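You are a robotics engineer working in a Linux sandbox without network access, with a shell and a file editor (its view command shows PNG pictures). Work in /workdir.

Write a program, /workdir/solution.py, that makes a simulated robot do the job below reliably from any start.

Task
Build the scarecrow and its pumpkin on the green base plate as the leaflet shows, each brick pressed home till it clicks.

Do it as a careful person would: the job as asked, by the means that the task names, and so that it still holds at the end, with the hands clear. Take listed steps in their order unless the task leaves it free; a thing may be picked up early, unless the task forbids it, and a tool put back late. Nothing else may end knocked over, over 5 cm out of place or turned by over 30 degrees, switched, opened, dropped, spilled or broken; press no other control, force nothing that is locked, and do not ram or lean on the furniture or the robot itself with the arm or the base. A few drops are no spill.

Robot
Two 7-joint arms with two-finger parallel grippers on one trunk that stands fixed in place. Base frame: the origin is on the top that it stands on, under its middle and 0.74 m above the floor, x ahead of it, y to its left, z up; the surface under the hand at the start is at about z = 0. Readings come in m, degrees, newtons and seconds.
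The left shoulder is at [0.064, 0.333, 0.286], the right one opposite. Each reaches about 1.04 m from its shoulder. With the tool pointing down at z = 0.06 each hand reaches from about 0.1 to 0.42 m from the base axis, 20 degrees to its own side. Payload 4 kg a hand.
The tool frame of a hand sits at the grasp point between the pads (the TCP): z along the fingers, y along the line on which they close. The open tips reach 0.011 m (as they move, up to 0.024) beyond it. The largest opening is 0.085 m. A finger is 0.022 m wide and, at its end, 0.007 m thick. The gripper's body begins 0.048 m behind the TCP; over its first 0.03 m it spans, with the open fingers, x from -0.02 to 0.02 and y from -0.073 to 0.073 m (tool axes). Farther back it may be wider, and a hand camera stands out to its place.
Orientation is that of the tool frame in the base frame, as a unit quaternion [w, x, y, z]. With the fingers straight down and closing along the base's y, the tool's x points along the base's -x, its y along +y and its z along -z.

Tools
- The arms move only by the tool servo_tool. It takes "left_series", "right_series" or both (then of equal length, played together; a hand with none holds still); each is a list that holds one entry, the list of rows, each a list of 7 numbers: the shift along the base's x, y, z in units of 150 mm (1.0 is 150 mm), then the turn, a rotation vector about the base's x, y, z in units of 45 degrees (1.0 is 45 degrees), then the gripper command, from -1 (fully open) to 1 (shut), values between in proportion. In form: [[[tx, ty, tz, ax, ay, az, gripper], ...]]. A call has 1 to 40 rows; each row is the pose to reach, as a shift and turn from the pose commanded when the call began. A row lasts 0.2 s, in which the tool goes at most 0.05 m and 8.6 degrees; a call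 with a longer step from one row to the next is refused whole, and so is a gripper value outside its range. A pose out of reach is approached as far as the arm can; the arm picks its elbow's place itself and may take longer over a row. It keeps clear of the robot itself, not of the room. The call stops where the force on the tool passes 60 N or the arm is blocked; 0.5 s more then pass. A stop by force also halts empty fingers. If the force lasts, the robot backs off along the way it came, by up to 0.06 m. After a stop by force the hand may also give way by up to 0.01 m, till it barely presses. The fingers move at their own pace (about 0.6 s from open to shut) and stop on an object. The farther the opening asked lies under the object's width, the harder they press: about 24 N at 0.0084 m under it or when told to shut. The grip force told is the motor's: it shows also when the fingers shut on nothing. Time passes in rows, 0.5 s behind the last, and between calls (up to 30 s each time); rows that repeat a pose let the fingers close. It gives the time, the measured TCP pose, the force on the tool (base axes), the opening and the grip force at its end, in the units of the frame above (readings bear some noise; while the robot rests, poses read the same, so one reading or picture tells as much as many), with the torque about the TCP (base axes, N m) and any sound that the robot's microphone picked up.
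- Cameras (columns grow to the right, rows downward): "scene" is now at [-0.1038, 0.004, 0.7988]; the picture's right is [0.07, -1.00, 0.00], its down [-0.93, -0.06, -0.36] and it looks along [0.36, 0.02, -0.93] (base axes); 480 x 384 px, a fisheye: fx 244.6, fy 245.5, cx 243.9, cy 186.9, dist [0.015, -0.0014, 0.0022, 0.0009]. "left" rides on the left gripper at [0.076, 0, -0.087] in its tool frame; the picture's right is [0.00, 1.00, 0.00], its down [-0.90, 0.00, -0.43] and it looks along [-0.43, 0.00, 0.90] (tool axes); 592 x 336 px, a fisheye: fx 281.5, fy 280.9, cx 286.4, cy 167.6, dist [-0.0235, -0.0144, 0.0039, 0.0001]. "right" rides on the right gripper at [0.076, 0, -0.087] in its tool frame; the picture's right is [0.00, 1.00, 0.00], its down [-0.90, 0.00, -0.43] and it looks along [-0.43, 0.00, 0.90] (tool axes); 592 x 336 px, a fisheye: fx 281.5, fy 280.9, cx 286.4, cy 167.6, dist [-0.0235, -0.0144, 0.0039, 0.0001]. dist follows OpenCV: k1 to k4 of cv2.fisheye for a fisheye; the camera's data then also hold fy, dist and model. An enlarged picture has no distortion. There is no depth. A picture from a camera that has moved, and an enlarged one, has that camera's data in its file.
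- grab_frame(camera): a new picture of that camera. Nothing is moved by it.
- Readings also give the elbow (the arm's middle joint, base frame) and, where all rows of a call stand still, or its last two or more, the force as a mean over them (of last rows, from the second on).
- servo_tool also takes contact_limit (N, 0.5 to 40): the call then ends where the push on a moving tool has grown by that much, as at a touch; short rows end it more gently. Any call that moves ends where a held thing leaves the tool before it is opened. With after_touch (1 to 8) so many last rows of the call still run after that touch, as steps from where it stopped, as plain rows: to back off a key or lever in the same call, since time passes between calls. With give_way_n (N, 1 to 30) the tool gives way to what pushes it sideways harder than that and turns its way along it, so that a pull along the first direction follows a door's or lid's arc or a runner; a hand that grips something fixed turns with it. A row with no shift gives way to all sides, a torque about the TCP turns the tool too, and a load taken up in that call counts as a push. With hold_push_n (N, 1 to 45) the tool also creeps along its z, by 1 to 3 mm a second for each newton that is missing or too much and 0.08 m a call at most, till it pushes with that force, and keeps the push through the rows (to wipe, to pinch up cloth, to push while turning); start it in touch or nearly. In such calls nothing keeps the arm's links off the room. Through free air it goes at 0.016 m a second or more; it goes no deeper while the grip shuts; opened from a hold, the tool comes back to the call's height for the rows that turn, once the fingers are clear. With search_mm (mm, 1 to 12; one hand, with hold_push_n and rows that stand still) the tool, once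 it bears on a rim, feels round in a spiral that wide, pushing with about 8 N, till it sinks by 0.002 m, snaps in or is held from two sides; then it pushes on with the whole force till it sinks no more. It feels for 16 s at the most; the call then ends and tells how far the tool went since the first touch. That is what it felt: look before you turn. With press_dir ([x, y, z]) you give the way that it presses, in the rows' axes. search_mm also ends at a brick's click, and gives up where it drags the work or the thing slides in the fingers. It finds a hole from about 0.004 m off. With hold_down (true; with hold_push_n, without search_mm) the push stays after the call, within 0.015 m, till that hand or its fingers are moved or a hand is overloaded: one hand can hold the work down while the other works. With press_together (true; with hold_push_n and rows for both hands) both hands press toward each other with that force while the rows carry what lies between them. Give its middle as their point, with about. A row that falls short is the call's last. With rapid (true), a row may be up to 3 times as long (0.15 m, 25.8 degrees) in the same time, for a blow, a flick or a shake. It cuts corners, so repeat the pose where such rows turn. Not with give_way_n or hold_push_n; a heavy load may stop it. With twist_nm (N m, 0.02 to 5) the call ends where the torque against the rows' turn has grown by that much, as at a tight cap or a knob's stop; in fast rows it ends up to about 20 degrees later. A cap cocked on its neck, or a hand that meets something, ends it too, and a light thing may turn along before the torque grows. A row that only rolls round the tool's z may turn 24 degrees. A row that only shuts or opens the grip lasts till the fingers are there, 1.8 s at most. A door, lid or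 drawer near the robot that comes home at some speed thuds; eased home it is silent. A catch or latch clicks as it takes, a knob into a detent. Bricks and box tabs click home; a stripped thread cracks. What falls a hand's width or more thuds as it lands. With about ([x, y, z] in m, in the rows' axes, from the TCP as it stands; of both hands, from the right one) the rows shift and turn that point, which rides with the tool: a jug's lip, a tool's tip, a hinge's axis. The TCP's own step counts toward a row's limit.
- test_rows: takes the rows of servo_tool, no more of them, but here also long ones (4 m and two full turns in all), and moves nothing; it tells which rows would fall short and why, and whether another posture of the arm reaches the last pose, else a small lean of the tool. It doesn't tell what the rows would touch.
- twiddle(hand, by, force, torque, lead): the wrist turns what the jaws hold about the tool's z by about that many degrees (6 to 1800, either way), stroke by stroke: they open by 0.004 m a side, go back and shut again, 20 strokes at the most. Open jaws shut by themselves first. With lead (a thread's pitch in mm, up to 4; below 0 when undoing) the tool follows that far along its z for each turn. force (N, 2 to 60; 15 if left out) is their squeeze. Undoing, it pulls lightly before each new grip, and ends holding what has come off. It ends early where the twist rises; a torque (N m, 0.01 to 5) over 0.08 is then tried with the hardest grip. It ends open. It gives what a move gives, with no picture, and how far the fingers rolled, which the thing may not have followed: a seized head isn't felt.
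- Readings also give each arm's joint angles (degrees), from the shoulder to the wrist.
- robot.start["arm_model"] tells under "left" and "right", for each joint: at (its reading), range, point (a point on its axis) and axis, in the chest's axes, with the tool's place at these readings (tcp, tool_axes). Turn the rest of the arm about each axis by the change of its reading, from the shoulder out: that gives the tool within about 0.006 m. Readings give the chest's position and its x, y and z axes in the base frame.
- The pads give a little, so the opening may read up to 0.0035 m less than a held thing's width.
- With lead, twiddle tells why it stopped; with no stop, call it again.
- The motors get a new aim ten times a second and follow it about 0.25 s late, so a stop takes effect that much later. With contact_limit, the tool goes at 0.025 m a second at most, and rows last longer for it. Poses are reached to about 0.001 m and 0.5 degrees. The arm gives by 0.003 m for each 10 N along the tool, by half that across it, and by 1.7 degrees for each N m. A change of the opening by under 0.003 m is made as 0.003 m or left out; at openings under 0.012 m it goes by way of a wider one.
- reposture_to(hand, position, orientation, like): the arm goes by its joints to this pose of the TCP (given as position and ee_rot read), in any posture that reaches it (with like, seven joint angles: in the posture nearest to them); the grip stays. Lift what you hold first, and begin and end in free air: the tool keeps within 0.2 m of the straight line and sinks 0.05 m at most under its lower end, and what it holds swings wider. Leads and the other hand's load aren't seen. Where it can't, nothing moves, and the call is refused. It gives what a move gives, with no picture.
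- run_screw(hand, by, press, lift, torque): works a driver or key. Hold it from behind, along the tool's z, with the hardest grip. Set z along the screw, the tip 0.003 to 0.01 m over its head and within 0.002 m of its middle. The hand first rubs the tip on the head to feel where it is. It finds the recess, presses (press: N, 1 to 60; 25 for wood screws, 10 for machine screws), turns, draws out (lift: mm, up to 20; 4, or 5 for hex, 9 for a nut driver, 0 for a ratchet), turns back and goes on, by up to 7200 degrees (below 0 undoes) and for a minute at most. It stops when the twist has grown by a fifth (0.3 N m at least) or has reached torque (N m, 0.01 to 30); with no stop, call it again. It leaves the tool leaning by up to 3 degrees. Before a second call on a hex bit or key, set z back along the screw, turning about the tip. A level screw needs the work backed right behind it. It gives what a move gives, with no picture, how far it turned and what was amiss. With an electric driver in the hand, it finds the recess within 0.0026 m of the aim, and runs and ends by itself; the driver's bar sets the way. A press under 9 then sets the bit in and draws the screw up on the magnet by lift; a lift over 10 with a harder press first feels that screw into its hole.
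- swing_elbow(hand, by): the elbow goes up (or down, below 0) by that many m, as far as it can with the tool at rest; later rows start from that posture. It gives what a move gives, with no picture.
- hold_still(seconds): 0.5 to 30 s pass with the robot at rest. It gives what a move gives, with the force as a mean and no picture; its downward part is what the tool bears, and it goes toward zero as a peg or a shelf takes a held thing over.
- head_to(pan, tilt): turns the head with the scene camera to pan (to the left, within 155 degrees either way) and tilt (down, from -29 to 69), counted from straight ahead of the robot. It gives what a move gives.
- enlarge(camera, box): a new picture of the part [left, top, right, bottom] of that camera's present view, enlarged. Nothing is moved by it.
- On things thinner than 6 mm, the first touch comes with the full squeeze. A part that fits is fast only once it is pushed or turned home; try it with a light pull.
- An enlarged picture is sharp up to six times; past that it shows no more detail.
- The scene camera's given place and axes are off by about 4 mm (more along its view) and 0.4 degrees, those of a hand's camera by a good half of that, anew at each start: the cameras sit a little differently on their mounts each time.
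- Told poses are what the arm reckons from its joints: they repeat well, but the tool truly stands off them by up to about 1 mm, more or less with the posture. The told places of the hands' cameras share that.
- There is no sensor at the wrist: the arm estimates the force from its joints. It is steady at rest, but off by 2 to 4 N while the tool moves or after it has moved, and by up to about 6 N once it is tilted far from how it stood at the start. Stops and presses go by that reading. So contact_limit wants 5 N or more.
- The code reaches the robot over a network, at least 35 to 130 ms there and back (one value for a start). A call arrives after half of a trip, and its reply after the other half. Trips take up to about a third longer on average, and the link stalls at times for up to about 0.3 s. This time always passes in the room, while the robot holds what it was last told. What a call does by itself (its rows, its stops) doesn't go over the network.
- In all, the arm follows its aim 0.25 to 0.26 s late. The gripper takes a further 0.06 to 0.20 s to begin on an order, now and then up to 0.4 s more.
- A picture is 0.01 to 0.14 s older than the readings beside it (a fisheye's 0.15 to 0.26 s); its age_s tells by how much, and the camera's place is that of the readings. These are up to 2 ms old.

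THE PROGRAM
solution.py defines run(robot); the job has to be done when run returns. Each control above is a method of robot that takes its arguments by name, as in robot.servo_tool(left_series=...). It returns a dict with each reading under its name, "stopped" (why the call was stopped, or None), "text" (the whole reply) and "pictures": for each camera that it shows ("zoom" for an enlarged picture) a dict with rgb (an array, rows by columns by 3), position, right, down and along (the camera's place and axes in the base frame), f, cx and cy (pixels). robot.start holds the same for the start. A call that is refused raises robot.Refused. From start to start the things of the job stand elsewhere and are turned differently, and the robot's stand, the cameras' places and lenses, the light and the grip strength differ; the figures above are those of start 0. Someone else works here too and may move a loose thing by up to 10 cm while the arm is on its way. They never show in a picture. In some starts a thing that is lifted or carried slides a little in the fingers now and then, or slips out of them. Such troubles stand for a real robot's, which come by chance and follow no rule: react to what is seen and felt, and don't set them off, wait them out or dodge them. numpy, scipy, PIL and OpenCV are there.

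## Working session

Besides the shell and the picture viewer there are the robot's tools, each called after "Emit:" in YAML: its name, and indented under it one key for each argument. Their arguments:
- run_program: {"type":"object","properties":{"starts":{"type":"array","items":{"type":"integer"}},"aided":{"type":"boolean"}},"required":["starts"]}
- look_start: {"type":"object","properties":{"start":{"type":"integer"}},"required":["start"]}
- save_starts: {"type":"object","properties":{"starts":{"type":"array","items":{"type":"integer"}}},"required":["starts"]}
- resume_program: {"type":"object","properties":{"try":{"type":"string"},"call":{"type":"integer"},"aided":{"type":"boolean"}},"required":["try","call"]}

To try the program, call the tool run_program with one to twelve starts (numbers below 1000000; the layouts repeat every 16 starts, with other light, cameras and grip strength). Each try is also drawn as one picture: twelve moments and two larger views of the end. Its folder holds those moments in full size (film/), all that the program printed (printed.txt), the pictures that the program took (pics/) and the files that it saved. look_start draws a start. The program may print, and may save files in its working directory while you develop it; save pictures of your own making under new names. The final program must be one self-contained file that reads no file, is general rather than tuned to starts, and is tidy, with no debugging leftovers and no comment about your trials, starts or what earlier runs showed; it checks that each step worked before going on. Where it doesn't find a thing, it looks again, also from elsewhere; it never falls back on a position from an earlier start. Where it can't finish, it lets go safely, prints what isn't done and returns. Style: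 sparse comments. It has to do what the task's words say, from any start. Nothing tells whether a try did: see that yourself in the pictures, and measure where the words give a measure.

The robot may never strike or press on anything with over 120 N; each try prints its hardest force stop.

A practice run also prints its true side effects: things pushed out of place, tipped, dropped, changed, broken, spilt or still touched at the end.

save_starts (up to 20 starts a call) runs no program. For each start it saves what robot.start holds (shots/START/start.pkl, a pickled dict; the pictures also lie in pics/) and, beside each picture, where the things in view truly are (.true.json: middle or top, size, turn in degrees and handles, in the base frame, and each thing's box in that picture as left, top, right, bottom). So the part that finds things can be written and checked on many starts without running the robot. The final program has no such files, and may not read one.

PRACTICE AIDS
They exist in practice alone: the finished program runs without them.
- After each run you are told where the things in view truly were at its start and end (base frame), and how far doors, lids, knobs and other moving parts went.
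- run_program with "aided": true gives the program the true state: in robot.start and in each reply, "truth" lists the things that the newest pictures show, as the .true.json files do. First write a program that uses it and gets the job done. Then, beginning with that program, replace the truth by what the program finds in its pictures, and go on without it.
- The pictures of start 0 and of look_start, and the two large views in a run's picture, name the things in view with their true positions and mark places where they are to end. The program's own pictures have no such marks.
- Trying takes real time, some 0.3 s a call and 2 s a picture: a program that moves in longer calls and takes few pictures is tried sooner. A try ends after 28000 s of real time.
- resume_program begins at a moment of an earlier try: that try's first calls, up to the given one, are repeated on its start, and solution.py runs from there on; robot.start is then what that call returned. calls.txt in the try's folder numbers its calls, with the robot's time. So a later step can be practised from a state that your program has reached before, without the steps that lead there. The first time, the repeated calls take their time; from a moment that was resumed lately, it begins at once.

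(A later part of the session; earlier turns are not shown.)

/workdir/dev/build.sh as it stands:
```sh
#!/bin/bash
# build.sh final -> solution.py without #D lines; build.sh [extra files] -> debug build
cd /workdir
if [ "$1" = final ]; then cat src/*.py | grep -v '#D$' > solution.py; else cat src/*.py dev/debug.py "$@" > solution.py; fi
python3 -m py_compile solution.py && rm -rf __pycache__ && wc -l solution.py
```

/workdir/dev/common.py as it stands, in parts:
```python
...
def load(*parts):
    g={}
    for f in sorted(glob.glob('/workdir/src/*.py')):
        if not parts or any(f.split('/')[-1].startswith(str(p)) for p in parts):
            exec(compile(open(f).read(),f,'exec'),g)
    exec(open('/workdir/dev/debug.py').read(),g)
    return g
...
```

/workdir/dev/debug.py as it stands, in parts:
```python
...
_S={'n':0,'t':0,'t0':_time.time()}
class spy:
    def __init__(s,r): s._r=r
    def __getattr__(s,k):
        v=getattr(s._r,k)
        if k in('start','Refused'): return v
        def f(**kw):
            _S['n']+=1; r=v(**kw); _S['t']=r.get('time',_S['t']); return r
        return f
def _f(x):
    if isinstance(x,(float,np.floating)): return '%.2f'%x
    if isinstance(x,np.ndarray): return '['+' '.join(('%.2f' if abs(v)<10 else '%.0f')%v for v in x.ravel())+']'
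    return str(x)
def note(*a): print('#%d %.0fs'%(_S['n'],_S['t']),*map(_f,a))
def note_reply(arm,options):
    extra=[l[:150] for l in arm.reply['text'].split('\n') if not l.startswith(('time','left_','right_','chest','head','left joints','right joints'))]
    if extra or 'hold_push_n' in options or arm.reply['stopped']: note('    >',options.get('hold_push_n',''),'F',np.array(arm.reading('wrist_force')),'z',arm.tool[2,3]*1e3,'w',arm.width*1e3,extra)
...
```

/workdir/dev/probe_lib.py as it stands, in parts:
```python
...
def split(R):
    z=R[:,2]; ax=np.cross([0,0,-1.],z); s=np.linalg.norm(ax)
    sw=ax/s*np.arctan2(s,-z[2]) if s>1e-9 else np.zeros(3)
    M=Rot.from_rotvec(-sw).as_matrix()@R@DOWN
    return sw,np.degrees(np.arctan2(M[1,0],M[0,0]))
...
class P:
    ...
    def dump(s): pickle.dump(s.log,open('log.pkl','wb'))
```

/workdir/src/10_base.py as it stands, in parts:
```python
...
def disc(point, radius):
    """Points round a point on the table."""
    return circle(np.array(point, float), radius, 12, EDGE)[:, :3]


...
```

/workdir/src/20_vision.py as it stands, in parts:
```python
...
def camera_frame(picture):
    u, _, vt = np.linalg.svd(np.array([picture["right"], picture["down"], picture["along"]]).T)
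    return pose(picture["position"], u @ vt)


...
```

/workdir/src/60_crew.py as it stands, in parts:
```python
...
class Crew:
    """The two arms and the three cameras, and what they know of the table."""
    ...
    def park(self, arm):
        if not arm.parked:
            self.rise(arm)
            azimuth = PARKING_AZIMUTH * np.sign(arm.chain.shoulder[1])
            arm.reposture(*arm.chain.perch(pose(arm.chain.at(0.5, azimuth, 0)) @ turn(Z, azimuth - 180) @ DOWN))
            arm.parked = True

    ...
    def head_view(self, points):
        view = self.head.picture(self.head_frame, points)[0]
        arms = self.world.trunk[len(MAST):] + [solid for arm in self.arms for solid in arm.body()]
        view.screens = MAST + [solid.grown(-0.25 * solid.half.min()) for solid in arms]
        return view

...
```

View /workdir/start0/pics/000_scene.png

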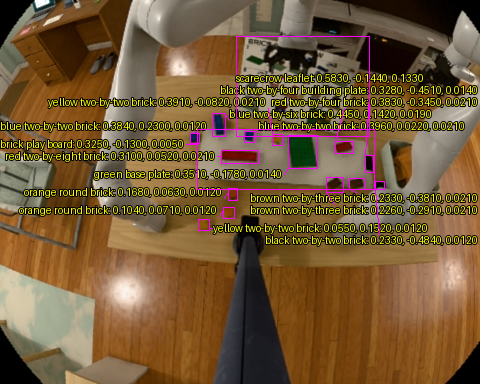

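View /workdir/runs/010_start4/pics/011_zoom.png

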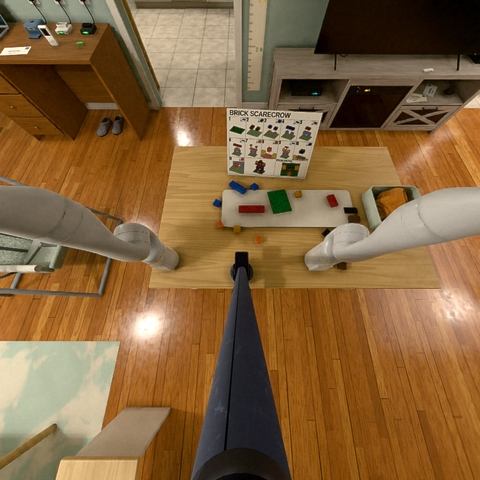

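```bash
cd /workdir && head -60 runs/010_start4/printed.txt | cut -c1-400; python3 -c "
import json
t=json.load(open('shots/4/pics/000_scene.true.json'))
print(json.dumps(t)[:1500])"
```

```text
#2 2s     >  F [1.90 0.80 0.10] z 350.10 w 85.10 ["left joints allow a turn about the tool's z of: [40.0, -340.0]"]
#5 12s     >  F [-0.50 -0.50 0.00] z 350.20 w 85.10 ["right joints allow a turn about the tool's z of: [80.0, -360.0]"]
#9 21s board [327 -228] 90.40 0.30
#9 21s leaflet [586 -135] -94.00 0.30
#9 21s bin [922 855] 10.30 0.44
#17 21s plate [360 -189 15] 11.24
#17 21s 18 blue 2x6 443,22 11 0.85; orange round 155,-77 0 0.81; blue 2x2 444,-64 16 0.77; red 2x8 311,-46 0 0.77; orange round 230,106 18 0.74; black 2x4 plate 308,-540 1 0.74; blue 2x2 349,125 3 0.72; red 2x4 362,-458 0 0.71; yellow 2x2 402,-290 0 0.69; yellow 2x2 209,23 23 0.69; yellow 2x2 -75,-83 0 0.54; black 2x4 plate 886,-574 0 0.49; black 2x4 plate 895,-733 0 0.48; yellow 2x2 -75,88 0 0.47
#17 21s facing [np.float64(1.6), np.float64(1.4)]
#17 21s plan left brown 2x3 brick [61 662 9.60] -> left boot cost 0.61 tilt 0.00 w 47
#20 64s     >  F [1.50 -0.70 -0.50] z 112.90 w 85.10 ["left joints allow a turn about the tool's z of: [140.0, -270.0]"]
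#21 64s structure 2 [0.87 0.94] 1.00
#23 68s     >  F [2.00 1.20 0.80] z 350.60 w 85.10 ["left joints allow a turn about the tool's z of: [120.0, -250.0]"]
#26 77s     >  F [1.80 0.80 0.40] z 113.20 w 85.10 ["left joints allow a turn about the tool's z of: [260.0, -140.0]"]
#27 77s calibration left [1.65 2.48 4.73] [0.06 -0.07 -0.06] worst 0.95 [0.87 0.94] [0.85 0.96] [164 151 130]
#27 77s plan left brown 2x3 brick [59 661 9.60] -> left boot cost 0.21 tilt 0.00 w 47
#29 83s     >  F [0.40 -0.50 -1.20] z 349.80 w 60.50 ["left joints allow a turn about the tool's z of: [250.0, -120.0]"]
#32 95s     >  F [1.10 0.90 0.20] z 105.10 w 60.50 ["left joints allow a turn about the tool's z of: [150.0, -350.0]"]
#33 95s !! the brown 2x3 brick is not where it was
#35 98s     >  F [0.60 0.10 -1.00] z 350.50 w 60.50 ["left joints allow a turn about the tool's z of: [70.0, -270.0]"]
#37 104s board [324 -228] 90.40 0.30
#37 104s leaflet [584 -135] -94.00 0.30
#37 104s bin [903 850] 8.30 0.43
#45 104s plate [358 -190 15] -168.76
#45 104s 17 blue 2x6 438,21 12 0.86; orange round 152,-77 0 0.82; blue 2x2 442,-65 16 0.78; red 2x8 309,-47 0 0.77; orange round 227,105 19 0.74; black 2x4 plate 309,-545 0 0.74; blue 2x2 346,125 3 0.72; yellow 2x2 206,22 21 0.71; red 2x4 359,-458 0 0.71; yellow 2x2 399,-291 0 0.68; yellow 2x2 -77,-84 0 0.53; yellow 2x2 -77,87 0 0.51; black 2x4 plate 884,-575 0 0.48; yellow 2x2 -77,-259 0 0.46; bl
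#45 104s plan right brown 2x3 brick [41 -441 9.60] -> left boot cost 2.51 tilt 32.00 w 63
#48 138s     >  F [-0.30 -0.90 -0.50] z 112.40 w 85.10 ["right joints allow a turn about the tool's z of: [310.0, -190.0]"]
#51 141s     >  F [0.00 0.70 -0.50] z 349.30 w 85.10 ["right joints allow a turn about the tool's z of: [240.0, -110.0]"]
#54 150s     >  F [-0.20 0.50 -0.20] z 112.80 w 85.10 ["right joints allow a turn about the tool's z of: [200.0, -300.0]"]
#55 150s structure 2 [0.87 0.91] 1.00
#55 150s calibration right [1.28 3.16 1.09] [0.03 -0.00 -0.02] worst 1.05 [0.79 0.92] [0.87 0.91] [135 121 98]
#55 150s plan right brown 2x3 brick [41 -441 9.60] -> left boot cost 2.11 tilt 32.00 w 63
#57 156s     >  F [-0.90 0.70 -1.00] z 349.60 w 63.30 ["right joints allow a turn about the tool's z of: [120.0, -230.0]"]
#60 167s     >  F [-0.10 0.90 -2.30] z 349.50 w 63.30 ["right joints allow a turn about the tool's z of: [210.0, -260.0]"]
#61 172s     >  F [-0.10 -0.90 -0.30] z 349.60 w 63.30 ["right joints allow a turn about the tool's z of: [340.0, -110.0]"]
#62 175s     >  F [-0.40 -0.60 1.20] z 93.80 w 63.30 ["right joints allow a turn about the tool's z of: [350.0, -100.0]"]
#63 175s   seen [3.03 -3.73 -0.69] z -0.83 lean 0.32 merit 1.87
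#63 175s plan right brown 2x3 brick [44 -444 8.91] -> left boot cost 2.12 tilt 31.96 w 63
#65 177s     >  F [-1.20 -1.60 1.00] z 53.70 w 63.30 ["right joints allow a turn about the tool's z of: [350.0, -100.0]"]
#66 179s     >  F [-1.20 0.20 0.80] z 29.20 w 63.30 ["right joints allow a turn about the tool's z of: [350.0, -100.0]"]
#67 181s     >  F [0.20 -1.00 1.10] z 29.40 w 47.60 ["right joints allow a turn about the tool's z of: [350.0, -100.0]"]
#68 182s     >  F [-0.40 -1.00 0.40] z 75.80 w 47.60 ["right joints allow a turn about the tool's z of: [350.0, -100.0]"]
#70 188s     >  F [-0.50 2.10 -0.80] z 91.00 w 47.60 ["right joints allow a turn about the tool's z of: [320.0, -60.0]"]
#71 188s   sight miss [-2.02 0.72 47 0.62 -0.13 -0.63] slid [1.60 0.60] plate [1.60 0.30] sup [0.88 0.72] 0.64 [0.95 0.94]
#72 190s     >  F [0.80 1.80 -0.90] z 51.40 w 47.60 ["right joints allow a turn about the tool's z of: [320.0, -60.0]"]
#73 190s   sight miss [-0.53 -0.67 7.43 -1.45 0.17 -0.07] slid [0.00 1.30] plate [0.40 0.20] sup [0.78 0.72] 0.60 [0.98 0.87]
#74 191s     >  F [0.70 1.60 -0.20] z 49.10 w 47.60 ["right joints allow a turn about the tool's z of: [320.0, -60.0]"]
#75 194s     > 21 F [-2.40 -0.90 21] z 43.80 w 47.60 ["right joints allow a turn about the tool's z of: [320.0, -60.0]", 'heard: click']
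#76 194s   sight miss [-0.33 0.10 0.88 0.48 1.05 0.44] slid [0.80 1.70] plate [0.50 0.10] sup [0.86 0.64] 0.62 [0.98 0.87]
#77 196s     >  F [0.10 1.30 -0.80] z 43.70 w 55.70 ["right joints allow a turn about the tool's z of: [320.0, -60.0]"]
#78 197s     >  F [0.40 1.90 -0.30] z 80.10 w 55.70 ["right joints allow a turn about the tool's z of: [320.0, -60.0]"]
#78 197s   clicks 1
#78 197s plan right brown 2x3 brick [831 -542 9.60] -> right boot cost 2.09 tilt 32.00 w 63
#80 201s     >  F [-1.10 0.70 -0.10] z 341.10 w 63.70 ["right joints allow a turn about the tool's z of: [330.0, -50.0]"]
#83 221s     >  F [-1.40 0.00 0.30] z 93.50 w 63.70 ["right joints allow a turn about the tool's z of: [50.0, -360.0]"]
#84 221s !! the brown 2x3 brick is not where it was
#86 225s     >  F [0.20 0.10 -0.10] z 350.00 w 63.70 ["right joints allow a turn about the tool's z of: [10.0, -360.0]"]
#88 234s board [324 -228] 90.40 0.29
#88 234s leaflet [584 -135] -94.00 0.30
#88 234s bin [303 -18] 91.30 0.40
#96 234s plate [358 -190 15] -168.56
{"time_s": 0.0, "things": [{"name": "green base plate", "centre": [0.359, -0.19, 0.014], "size": [0.128, 0.096, 0.011], "yaw": 11.0, "tilt": 0, "foot_top_z": [0.009, 0.02], "box": [220, 207, 259, 244]}, {"name": "brown two-by-three brick", "centre": [0.256, -0.543, 0.021], "size": [0.048, 0.032, 0.023], "yaw": -94.0, "tilt": 0, "foot_top_z": [0.009, 0.032], "box": [323, 209, 338, 222]}, {"name": "brown two-by-three brick", "centre": [0.043, -0.445, 0.012], "size": [0.048, 0.032, 0.023], "yaw": 169.0, "tilt": 0, "foot_top_z": [0.0, 0.023], "box": [333, 263, 346, 279]}, {"name": "blue two-by-two brick", "centre": [0.444, -0.065, 0.017], "size": [0.032, 0.032, 0.023], "yaw": 131.0, "tilt": 15, "foot_top_z": [0.0, 0.034], "box": [196, 212, 208, 223]}, {"name":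 "blue two-by-two brick", "centre": [0.348, 0.125, 0.012], "size": [0.032, 0.032, 0.023], "yaw": -117.0, "tilt": 0, "foot_top_z": [0.0, 0.023], "box": [155, 247, 167, 258]}, {"name": "blue two-by-six brick", "centre": [0.439, 0.021, 0.019], "size": [0.096, 0.032, 0.023], "yaw": -130.0, "tilt": 10, "foot_top_z": [0.0, 0.039], "box": [168, 217, 194, 232]}, {"name": "red two-by-four brick", "centre": [0.359, -0.457, 0.021], "size": [0.064, 0.032, 0.023], "yaw": -168.0, "tilt": 0, "foot_top_z": [0.009, 0.032], "box": [292, 194, 308, 211]}, {"name": "red two-by-eight brick", "centre": [0.31, -0.048, 0.021], "size": [0.128, 0.032, 0.023], "yaw": 90.0, "tilt": 0, "foot_top_z": [0.009, 0.032], "box": [189, 236, 226, 258]}, {"name": 
```

```bash
cd /workdir && df -h . | tail -1 && head -14 runs/010_start4/calls.txt | cut -c1-160
python3 - <<'E'
s=open('dev/debug.py').read()
s=s.replace('''            _S['n']+=1; r=v(**kw); _S['t']=r.get('time',_S['t']); return r
''','''            _S['n']+=1
            try: r=v(**kw)
            except Exception as e:
                _log((k,None,str(e))); raise
            _S['t']=r.get('time',_S['t']); _log((k,kw if k!='test_rows' else None,_bare(r))); return r
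''')
s=s.replace('''    def __init__(s,r): s._r=r
''','''    def __init__(s,r): s._r=r; _log(('start',None,_bare(r.start)),'wb')
''')
s=s.replace('class spy:','''import pickle as _pickle
def _bare(r):
    r=dict(r); r['pictures']={k:{a:b for a,b in p.items() if a!='rgb'} for k,p in (r.get('pictures') or {}).items()}; return r
def _log(x,mode='ab'):
    with open('calls.pkl',mode) as f: _pickle.dump(x,f)
class spy:''')
s=s.replace("""if not l.startswith(('time','left_','right_','chest','head','left joints','right joints'))]""","""if l.strip() and 'joints allow' not in l and not l.startswith(('time','left_','right_','chest','head'))]""")
open('dev/debug.py','w').write(s)
E
cat >> dev/common.py <<'E'
class Replay:
    "stands in for the robot: hands out the recorded replies of a run in order"
    class Refused(Exception): pass
    def __init__(s,run):
        import cv2
        s.dir=glob.glob(f'/workdir/runs/{run}*')[0]; s.log=[]
        with open(s.dir+'/calls.pkl','rb') as f:
            while True:
                try: s.log.append(pickle.load(f))
                except EOFError: break
        s.files=[f for f in sorted(glob.glob(s.dir+'/pics/*.png'),key=lambda f:int(os.path.basename(f).split('_')[0])) if not os.path.basename(f).startswith('000')]
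        s.start=s.log[0][2]; s.n=0; k=0
        for c,p in s.start['pictures'].items():
            f=f'{s.dir}/pics/000_{c}.png'
            if os.path.exists(f): p['rgb']=cv2.imread(f)[...,::-1].copy()
        for name,kw,r in s.log[1:]:
            if isinstance(r,dict):
                for p in r['pictures'].values(): p['file']=s.files[k]; k+=1
    def reply(s,n):
        import cv2
        r=s.log[n][2]
        if not isinstance(r,dict): raise s.Refused(r)
        for p in r['pictures'].values(): p['rgb']=cv2.imread(p['file'])[...,::-1].copy()
        return r
    def __getattr__(s,k):
        def f(**kw):
            s.n+=1
            assert s.log[s.n][0]==k,(s.n,s.log[s.n][0],k)
            return s.reply(s.n)
        return f
E
cat > dev/probe_survey.py <<'E'
def run(robot):
    c=Crew(spy(robot))
    for arm in c.arms: c.park(arm)
    c.robot.head_to(pan=0, tilt=68.5)
    c.head_frame = camera_frame(c.robot.grab_frame(camera="scene")["pictures"]["scene"])
    c.head_view(disc((0.3, 0, 0), 1.0))
    for centre in np.array([(x, y, 0.0) for x in (0.2, 0.62) for y in (-0.57, -0.19, 0.19, 0.57)]): c.head_view(disc(centre,0.27))
E
dev/build.sh dev/probe_survey.py
```

```text
/dev/vda        252G  1.7G   80G   2% /
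1 0.1 s test_rows
2 1.7 s servo_tool
3 10.3 s reposture_to
4 10.4 s test_rows
5 12.2 s servo_tool
6 19.8 s reposture_to
7 21.1 s head_to
8 21.2 s grab_frame
9 21.3 s enlarge
10 23.6 s enlarge
11 23.8 s enlarge
12 23.9 s enlarge
13 24.0 s enlarge
14 24.1 s enlarge
1835 solution.py
```

Emit:
run_program:
  starts: [16,17,18,19,20,21,22,23]
  aided: true

```text
start 16: the program ran to its end; ended at 27 s after 15 calls; force stops 0; side effects: none; picture: runs/011_start16/film.png
truly, at the start (base frame, m): green base plate middle [0.351, -0.178, 0.014], turned -174.0 degrees; brown two-by-three brick middle [0.233, -0.381, 0.021], turned 104.0 degrees; brown two-by-three brick middle [0.226, -0.291, 0.021], turned -56.0 degrees; blue two-by-two brick middle [0.396, 0.022, 0.021], turned -100.0 degrees; blue two-by-two brick middle [0.384, 0.23, 0.012], turned -83.0 degrees; blue two-by-six brick middle [0.445, 0.142, 0.019], turned -166.0 degrees; red two-by-four brick middle [0.383, -0.345, 0.021], turned -71.0 degrees; red two-by-eight brick middle [0.31, 0.052, 0.021], turned 90.0 degrees; yellow two-by-two brick middle [0.391, -0.082, 0.021], turned -18.0 degrees; yellow two-by-two brick middle [0.055, 0.152, 0.012], turned -172.0 degrees; orange round brick middle [0.168, 0.063, 0.012], turned -134.0 degrees; black two-by-four building plate middle [0.328, -0.451, 0.014], turned -5.0 degrees; black two-by-two brick middle [0.233, -0.484, 0.012], turned 165.0 degrees; orange round brick middle [0.104, 0.071, 0.012], turned 96.0 degrees; orange t-shirt middle [0.317, -0.642, 0.033], its own corners (two of the hem, then the upper outer ends) [[0.262, -0.673, 0.006], [0.273, -0.607, 0.006], [0.298, -0.558, 0.008], [0.344, -0.666, 0.005]], the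 middle of its top edge [0.317, -0.58, 0.031], 21% lying open; small laundry bin middle [0.305, -0.635, 0.038], turned -90.0 degrees
truly, at the end (base frame, m): green base plate middle [0.351, -0.178, 0.014], turned -174.0 degrees; brown two-by-three brick middle [0.233, -0.381, 0.021], turned 104.0 degrees; brown two-by-three brick middle [0.226, -0.291, 0.021], turned -56.0 degrees; blue two-by-two brick middle [0.396, 0.022, 0.021], turned -100.0 degrees; blue two-by-two brick middle [0.384, 0.23, 0.012], turned -83.0 degrees; blue two-by-six brick middle [0.445, 0.142, 0.019], turned -166.0 degrees; red two-by-four brick middle [0.383, -0.345, 0.021], turned -71.0 degrees; red two-by-eight brick middle [0.31, 0.052, 0.021], turned 90.0 degrees; yellow two-by-two brick middle [0.391, -0.082, 0.021], turned -18.0 degrees; yellow two-by-two brick middle [0.055, 0.152, 0.012], turned -172.0 degrees; orange round brick middle [0.168, 0.063, 0.012], turned -134.0 degrees; black two-by-four building plate middle [0.328, -0.451, 0.014], turned -5.0 degrees; black two-by-two brick middle [0.233, -0.484, 0.012], turned 165.0 degrees; orange round brick middle [0.104, 0.071, 0.012], turned 96.0 degrees

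start 17: the program ran to its end; ended at 21 s after 15 calls; force stops 0; side effects: none; picture: runs/011_start17/film.png
truly, at the start (base frame, m): green base plate middle [0.324, -0.221, 0.014], turned -78.0 degrees; brown two-by-three brick middle [0.188, -0.556, 0.012], turned 9.0 degrees; brown two-by-three brick middle [0.254, -0.419, 0.021], turned 176.0 degrees; blue two-by-two brick middle [0.444, 0.049, 0.016], turned -2.0 degrees; blue two-by-two brick middle [0.377, 0.049, 0.021], turned 159.0 degrees; blue two-by-six brick middle [0.436, -0.057, 0.02], turned 43.0 degrees; red two-by-four brick middle [0.311, -0.381, 0.021], turned 87.0 degrees; red two-by-eight brick middle [0.31, -0.048, 0.021], turned 90.0 degrees; yellow two-by-two brick middle [0.466, -0.249, 0.012], turned 46.0 degrees; yellow two-by-two brick middle [0.126, -0.037, 0.012], turned -168.0 degrees; orange round brick middle [0.25, 0.005, 0.021], turned 90.0 degrees; black two-by-four building plate middle [0.364, -0.397, 0.014], turned 79.0 degrees; black two-by-two brick middle [0.187, -0.39, 0.012], turned 135.0 degrees; orange round brick middle [0.186, 0.114, 0.012], turned -149.0 degrees; orange t-shirt middle [0.317, -0.742, 0.033], its own corners (two of the hem, then the upper outer ends) [[0.262, -0.773, 0.006], [0.273, -0.707, 0.006], [0.298, -0.658, 0.008], [0.344, -0.766, 0.005]], the middle of its top edge [0.317, -0.68, 0.031], 21% lying open; small laundry bin middle [0.305, -0.735, 0.038], turned -90.0 degrees
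truly, at the end (base frame, m): green base plate middle [0.324, -0.221, 0.014], turned -78.0 degrees; brown two-by-three brick middle [0.188, -0.556, 0.012], turned 9.0 degrees; brown two-by-three brick middle [0.254, -0.419, 0.021], turned 176.0 degrees; blue two-by-two brick middle [0.444, 0.049, 0.016], turned -2.0 degrees; blue two-by-two brick middle [0.377, 0.049, 0.021], turned 159.0 degrees; blue two-by-six brick middle [0.436, -0.057, 0.02], turned 43.0 degrees; red two-by-four brick middle [0.311, -0.381, 0.021], turned 87.0 degrees; red two-by-eight brick middle [0.31, -0.048, 0.021], turned 90.0 degrees; yellow two-by-two brick middle [0.466, -0.249, 0.012], turned 46.0 degrees; yellow two-by-two brick middle [0.126, -0.037, 0.012], turned -168.0 degrees; orange round brick middle [0.25, 0.005, 0.021], turned 90.0 degrees; black two-by-four building plate middle [0.364, -0.397, 0.014], turned 79.0 degrees; black two-by-two brick middle [0.187, -0.39, 0.012], turned 135.0 degrees; orange round brick middle [0.186, 0.114, 0.012], turned -149.0 degrees

start 18: the program ran to its end; ended at 24 s after 17 calls; force stops 0; side effects: none; picture: runs/011_start18/film.png
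truly, at the start (base frame, m): green base plate middle [0.323, -0.24, 0.014], turned 93.0 degrees; brown two-by-three brick middle [0.136, -0.468, 0.012], turned -3.0 degrees; brown two-by-three brick middle [0.186, -0.387, 0.012], turned -79.0 degrees; blue two-by-two brick middle [0.453, 0.035, 0.016], turned 152.0 degrees; blue two-by-two brick middle [0.374, 0.122, 0.016], turned 51.0 degrees; blue two-by-six brick middle [0.401, -0.059, 0.021], turned -129.0 degrees; red two-by-four brick middle [0.437, -0.429, 0.019], turned 178.0 degrees; red two-by-eight brick middle [0.31, -0.048, 0.021], turned 90.0 degrees; yellow two-by-two brick middle [0.344, -0.341, 0.021], turned 13.0 degrees; yellow two-by-two brick middle [0.167, -0.079, 0.012], turned -130.0 degrees; orange round brick middle [0.238, -0.075, 0.021], turned -132.0 degrees; black two-by-four building plate middle [0.331, -0.542, 0.014], turned 111.0 degrees; black two-by-two brick middle [0.246, -0.579, 0.016], turned -77.0 degrees; orange round brick middle [0.131, 0.031, 0.012], turned 46.0 degrees; scarecrow leaflet middle [0.588, -0.165, 0.133], turned -88.0 degrees; brick play board middle [0.325, -0.23, 0.005], turned -90.0 degrees
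truly, at the end (base frame, m): green base plate middle [0.323, -0.24, 0.014], turned 93.0 degrees; brown two-by-three brick middle [0.136, -0.468, 0.012], turned -3.0 degrees; brown two-by-three brick middle [0.186, -0.387, 0.012], turned -79.0 degrees; blue two-by-two brick middle [0.453, 0.035, 0.016], turned 152.0 degrees; blue two-by-two brick middle [0.374, 0.122, 0.016], turned 51.0 degrees; blue two-by-six brick middle [0.401, -0.059, 0.021], turned -129.0 degrees; red two-by-four brick middle [0.437, -0.429, 0.019], turned 178.0 degrees; red two-by-eight brick middle [0.31, -0.048, 0.021], turned 90.0 degrees; yellow two-by-two brick middle [0.344, -0.341, 0.021], turned 13.0 degrees; yellow two-by-two brick middle [0.167, -0.079, 0.012], turned -130.0 degrees; orange round brick middle [0.238, -0.075, 0.021], turned -132.0 degrees; black two-by-four building plate middle [0.331, -0.542, 0.014], turned 111.0 degrees; black two-by-two brick middle [0.246, -0.579, 0.016], turned -77.0 degrees; orange round brick middle [0.131, 0.031, 0.012], turned 46.0 degrees

start 19: the program ran to its end; ended at 25 s after 15 calls; force stops 0; side effects: none; picture: runs/011_start19/film.png
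truly, at the start (base frame, m): green base plate middle [0.324, 0.092, 0.014], turned -26.0 degrees; brown two-by-three brick middle [0.203, -0.165, 0.017], turned 2.0 degrees; brown two-by-three brick middle [0.094, -0.017, 0.012], turned 57.0 degrees; blue two-by-two brick middle [0.361, 0.338, 0.021], turned -95.0 degrees; blue two-by-two brick middle [0.443, 0.476, 0.017], turned 2.0 degrees; blue two-by-six brick middle [0.28, 0.519, 0.018], turned 132.0 degrees; red two-by-four brick middle [0.441, -0.048, 0.018], turned -62.0 degrees; red two-by-eight brick middle [0.31, 0.352, 0.021], turned 90.0 degrees; yellow two-by-two brick middle [0.441, 0.072, 0.018], turned -114.0 degrees; yellow two-by-two brick middle [0.257, 0.357, 0.021], turned -49.0 degrees; orange round brick middle [0.189, 0.53, 0.012], turned 28.0 degrees; black two-by-four building plate middle [0.339, -0.07, 0.014], turned -102.0 degrees; black two-by-two brick middle [0.168, 0.015, 0.012], turned 42.0 degrees; orange round brick middle [0.155, 0.386, 0.012], turned 88.0 degrees; brick play board middle [0.325, 0.17, 0.005], turned -90.0 degrees; scarecrow leaflet middle [0.592, 0.196, 0.133], turned -89.0 degrees
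truly, at the end (base frame, m): green base plate middle [0.324, 0.092, 0.014], turned -26.0 degrees; brown two-by-three brick middle [0.203, -0.165, 0.017], turned 2.0 degrees; brown two-by-three brick middle [0.094, -0.017, 0.012], turned 57.0 degrees; blue two-by-two brick middle [0.361, 0.338, 0.021], turned -95.0 degrees; blue two-by-two brick middle [0.443, 0.476, 0.017], turned 2.0 degrees; blue two-by-six brick middle [0.28, 0.519, 0.018], turned 132.0 degrees; red two-by-four brick middle [0.441, -0.048, 0.018], turned -62.0 degrees; red two-by-eight brick middle [0.31, 0.352, 0.021], turned 90.0 degrees; yellow two-by-two brick middle [0.441, 0.072, 0.018], turned -114.0 degrees; yellow two-by-two brick middle [0.257, 0.357, 0.021], turned -49.0 degrees; orange round brick middle [0.189, 0.53, 0.012], turned 28.0 degrees; black two-by-four building plate middle [0.339, -0.07, 0.014], turned -102.0 degrees; black two-by-two brick middle [0.168, 0.015, 0.012], turned 42.0 degrees; orange round brick middle [0.155, 0.386, 0.012], turned 88.0 degrees

start 20: the program ran to its end; ended at 25 s after 17 calls; force stops 0; side effects: none; picture: runs/011_start20/film.png
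truly, at the start (base frame, m): green base plate middle [0.359, -0.19, 0.014], turned 11.0 degrees; brown two-by-three brick middle [0.256, -0.543, 0.021], turned -93.0 degrees; brown two-by-three brick middle [0.043, -0.445, 0.012], turned 169.0 degrees; blue two-by-two brick middle [0.444, -0.065, 0.017], turned 131.0 degrees; blue two-by-two brick middle [0.348, 0.125, 0.012], turned -117.0 degrees; blue two-by-six brick middle [0.439, 0.022, 0.019], turned -130.0 degrees; red two-by-four brick middle [0.359, -0.457, 0.021], turned -168.0 degrees; red two-by-eight brick middle [0.31, -0.048, 0.021], turned 90.0 degrees; yellow two-by-two brick middle [0.397, -0.289, 0.021], turned -82.0 degrees; yellow two-by-two brick middle [0.206, 0.022, 0.017], turned 89.0 degrees; orange round brick middle [0.227, 0.105, 0.016], turned 117.0 degrees; black two-by-four building plate middle [0.308, -0.542, 0.014], turned 89.0 degrees; black two-by-two brick middle [0.187, -0.403, 0.012], turned -50.0 degrees; orange round brick middle [0.154, -0.079, 0.012], turned 175.0 degrees; scarecrow leaflet middle [0.612, -0.138, 0.133], turned -94.0 degrees; orange t-shirt middle [0.317, -0.742, 0.033], its own corners (two of the hem, then the upper outer ends) [[0.262, -0.773, 0.006], [0.273, -0.707, 0.006], [0.298, -0.658, 0.008], [0.345, -0.766, 0.005]], the middle of its top edge [0.317, -0.68, 0.031], 21% lying open
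truly, at the end (base frame, m): green base plate middle [0.359, -0.19, 0.014], turned 11.0 degrees; brown two-by-three brick middle [0.256, -0.543, 0.021], turned -93.0 degrees; brown two-by-three brick middle [0.043, -0.445, 0.012], turned 169.0 degrees; blue two-by-two brick middle [0.444, -0.065, 0.017], turned 131.0 degrees; blue two-by-two brick middle [0.348, 0.125, 0.012], turned -117.0 degrees; blue two-by-six brick middle [0.439, 0.022, 0.019], turned -130.0 degrees; red two-by-four brick middle [0.359, -0.457, 0.021], turned -168.0 degrees; red two-by-eight brick middle [0.31, -0.048, 0.021], turned 90.0 degrees; yellow two-by-two brick middle [0.397, -0.289, 0.021], turned -82.0 degrees; yellow two-by-two brick middle [0.206, 0.022, 0.017], turned 89.0 degrees; orange round brick middle [0.227, 0.105, 0.016], turned 117.0 degrees; black two-by-four building plate middle [0.308, -0.542, 0.014], turned 89.0 degrees; black two-by-two brick middle [0.187, -0.403, 0.012], turned -50.0 degrees; orange round brick middle [0.154, -0.079, 0.012], turned 175.0 degrees

start 21: the program ran to its end; ended at 24 s after 17 calls; force stops 0; side effects: none; picture: runs/011_start21/film.png
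truly, at the start (base frame, m): green base plate middle [0.333, -0.207, 0.014], turned 120.0 degrees; brown two-by-three brick middle [0.211, -0.529, 0.019], turned -164.0 degrees; brown two-by-three brick middle [0.087, -0.426, 0.012], turned -38.0 degrees; blue two-by-two brick middle [0.44, 0.001, 0.018], turned -37.0 degrees; blue two-by-two brick middle [0.292, 0.083, 0.021], turned -85.0 degrees; blue two-by-six brick middle [0.385, 0.106, 0.019], turned -14.0 degrees; red two-by-four brick middle [0.311, -0.38, 0.021], turned 87.0 degrees; red two-by-eight brick middle [0.31, -0.048, 0.021], turned 90.0 degrees; yellow two-by-two brick middle [0.465, -0.286, 0.012], turned -16.0 degrees; yellow two-by-two brick middle [0.218, 0.129, 0.012], turned -94.0 degrees; orange round brick middle [0.231, 0.077, 0.021], turned -14.0 degrees; black two-by-four building plate middle [0.365, -0.465, 0.014], turned -78.0 degrees; black two-by-two brick middle [0.214, -0.444, 0.019], turned 59.0 degrees; orange round brick middle [0.133, -0.037, 0.012], turned -43.0 degrees; scarecrow leaflet middle [0.619, -0.188, 0.133], turned -92.0 degrees; orange t-shirt middle [0.317, -0.742, 0.033], its own corners (two of the hem, then the upper outer ends) [[0.262, -0.773, 0.006], [0.273, -0.707, 0.006], [0.298, -0.658, 0.008], [0.345, -0.766, 0.005]], the middle of its top edge [0.317, -0.68, 0.031], 21% lying open
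truly, at the end (base frame, m): green base plate middle [0.333, -0.207, 0.014], turned 120.0 degrees; brown two-by-three brick middle [0.211, -0.529, 0.019], turned -164.0 degrees; brown two-by-three brick middle [0.087, -0.426, 0.012], turned -38.0 degrees; blue two-by-two brick middle [0.44, 0.001, 0.018], turned -37.0 degrees; blue two-by-two brick middle [0.292, 0.083, 0.021], turned -85.0 degrees; blue two-by-six brick middle [0.385, 0.106, 0.019], turned -14.0 degrees; red two-by-four brick middle [0.311, -0.38, 0.021], turned 87.0 degrees; red two-by-eight brick middle [0.31, -0.048, 0.021], turned 90.0 degrees; yellow two-by-two brick middle [0.465, -0.286, 0.012], turned -16.0 degrees; yellow two-by-two brick middle [0.218, 0.129, 0.012], turned -94.0 degrees; orange round brick middle [0.231, 0.077, 0.021], turned -14.0 degrees; black two-by-four building plate middle [0.365, -0.465, 0.014], turned -78.0 degrees; black two-by-two brick middle [0.214, -0.444, 0.019], turned 59.0 degrees; orange round brick middle [0.133, -0.037, 0.012], turned -43.0 degrees

start 22: the program ran to its end; ended at 27 s after 15 calls; force stops 0; side effects: none; picture: runs/011_start22/film.png
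truly, at the start (base frame, m): green base plate middle [0.302, -0.267, 0.014], turned -26.0 degrees; brown two-by-three brick middle [0.137, -0.464, 0.012], turned -155.0 degrees; brown two-by-three brick middle [0.213, -0.397, 0.019], turned 163.0 degrees; blue two-by-two brick middle [0.458, 0.016, 0.012], turned -106.0 degrees; blue two-by-two brick middle [0.315, 0.128, 0.012], turned 167.0 degrees; blue two-by-six brick middle [0.433, -0.087, 0.02], turned -140.0 degrees; red two-by-four brick middle [0.375, -0.401, 0.021], turned 101.0 degrees; red two-by-eight brick middle [0.31, -0.048, 0.021], turned 90.0 degrees; yellow two-by-two brick middle [0.437, -0.163, 0.019], turned 15.0 degrees; yellow two-by-two brick middle [0.253, 0.062, 0.021], turned 48.0 degrees; orange round brick middle [0.081, -0.069, 0.012], turned -104.0 degrees; black two-by-four building plate middle [0.327, -0.553, 0.014], turned -57.0 degrees; black two-by-two brick middle [0.245, -0.573, 0.017], turned 155.0 degrees; orange round brick middle [0.105, 0.001, 0.012], turned 153.0 degrees; scarecrow leaflet middle [0.598, -0.208, 0.133], turned -92.0 degrees; brick play board middle [0.325, -0.23, 0.005], turned -90.0 degrees
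truly, at the end (base frame, m): green base plate middle [0.302, -0.267, 0.014], turned -26.0 degrees; brown two-by-three brick middle [0.137, -0.464, 0.012], turned -155.0 degrees; brown two-by-three brick middle [0.213, -0.397, 0.019], turned 163.0 degrees; blue two-by-two brick middle [0.458, 0.016, 0.012], turned -106.0 degrees; blue two-by-two brick middle [0.315, 0.128, 0.012], turned 167.0 degrees; blue two-by-six brick middle [0.433, -0.087, 0.02], turned -140.0 degrees; red two-by-four brick middle [0.375, -0.401, 0.021], turned 101.0 degrees; red two-by-eight brick middle [0.31, -0.048, 0.021], turned 90.0 degrees; yellow two-by-two brick middle [0.437, -0.163, 0.019], turned 15.0 degrees; yellow two-by-two brick middle [0.253, 0.062, 0.021], turned 48.0 degrees; orange round brick middle [0.081, -0.069, 0.012], turned -104.0 degrees; black two-by-four building plate middle [0.327, -0.553, 0.014], turned -57.0 degrees; black two-by-two brick middle [0.245, -0.573, 0.017], turned 155.0 degrees; orange round brick middle [0.105, 0.001, 0.012], turned 153.0 degrees

start 23: the program ran to its end; ended at 24 s after 15 calls; force stops 0; side effects: none; picture: runs/011_start23/film.png
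truly, at the start (base frame, m): green base plate middle [0.354, -0.147, 0.014], turned 83.0 degrees; brown two-by-three brick middle [0.116, -0.443, 0.012], turned 102.0 degrees; brown two-by-three brick middle [0.156, -0.294, 0.012], turned -163.0 degrees; blue two-by-two brick middle [0.374, 0.011, 0.021], turned 64.0 degrees; blue two-by-two brick middle [0.46, 0.04, 0.012], turned -2.0 degrees; blue two-by-six brick middle [0.383, 0.226, 0.018], turned 87.0 degrees; red two-by-four brick middle [0.313, -0.331, 0.021], turned -93.0 degrees; red two-by-eight brick middle [0.31, 0.052, 0.021], turned 90.0 degrees; yellow two-by-two brick middle [0.448, -0.07, 0.017], turned -140.0 degrees; yellow two-by-two brick middle [0.092, 0.167, 0.012], turned 131.0 degrees; orange round brick middle [0.126, 0.031, 0.012], turned -12.0 degrees; black two-by-four building plate middle [0.391, -0.375, 0.014], turned -91.0 degrees; black two-by-two brick middle [0.26, -0.311, 0.021], turned -159.0 degrees; orange round brick middle [0.206, 0.052, 0.016], turned -86.0 degrees; orange t-shirt middle [0.317, -0.642, 0.033], its own corners (two of the hem, then the upper outer ends) [[0.262, -0.673, 0.006], [0.273, -0.607, 0.006], [0.298, -0.558, 0.008], [0.345, -0.666, 0.005]], the middle of its top edge [0.317, -0.58, 0.031], 21% lying open; scarecrow leaflet middle [0.603, -0.087, 0.133], turned -92.0 degrees
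truly, at the end (base frame, m): green base plate middle [0.354, -0.147, 0.014], turned 83.0 degrees; brown two-by-three brick middle [0.116, -0.443, 0.012], turned 102.0 degrees; brown two-by-three brick middle [0.156, -0.294, 0.012], turned -163.0 degrees; blue two-by-two brick middle [0.374, 0.011, 0.021], turned 64.0 degrees; blue two-by-two brick middle [0.46, 0.04, 0.012], turned -2.0 degrees; blue two-by-six brick middle [0.383, 0.226, 0.018], turned 87.0 degrees; red two-by-four brick middle [0.313, -0.331, 0.021], turned -93.0 degrees; red two-by-eight brick middle [0.31, 0.052, 0.021], turned 90.0 degrees; yellow two-by-two brick middle [0.448, -0.07, 0.017], turned -140.0 degrees; yellow two-by-two brick middle [0.092, 0.167, 0.012], turned 131.0 degrees; orange round brick middle [0.126, 0.031, 0.012], turned -12.0 degrees; black two-by-four building plate middle [0.391, -0.375, 0.014], turned -91.0 degrees; black two-by-two brick middle [0.26, -0.311, 0.021], turned -159.0 degrees; orange round brick middle [0.206, 0.052, 0.016], turned -86.0 degrees
```

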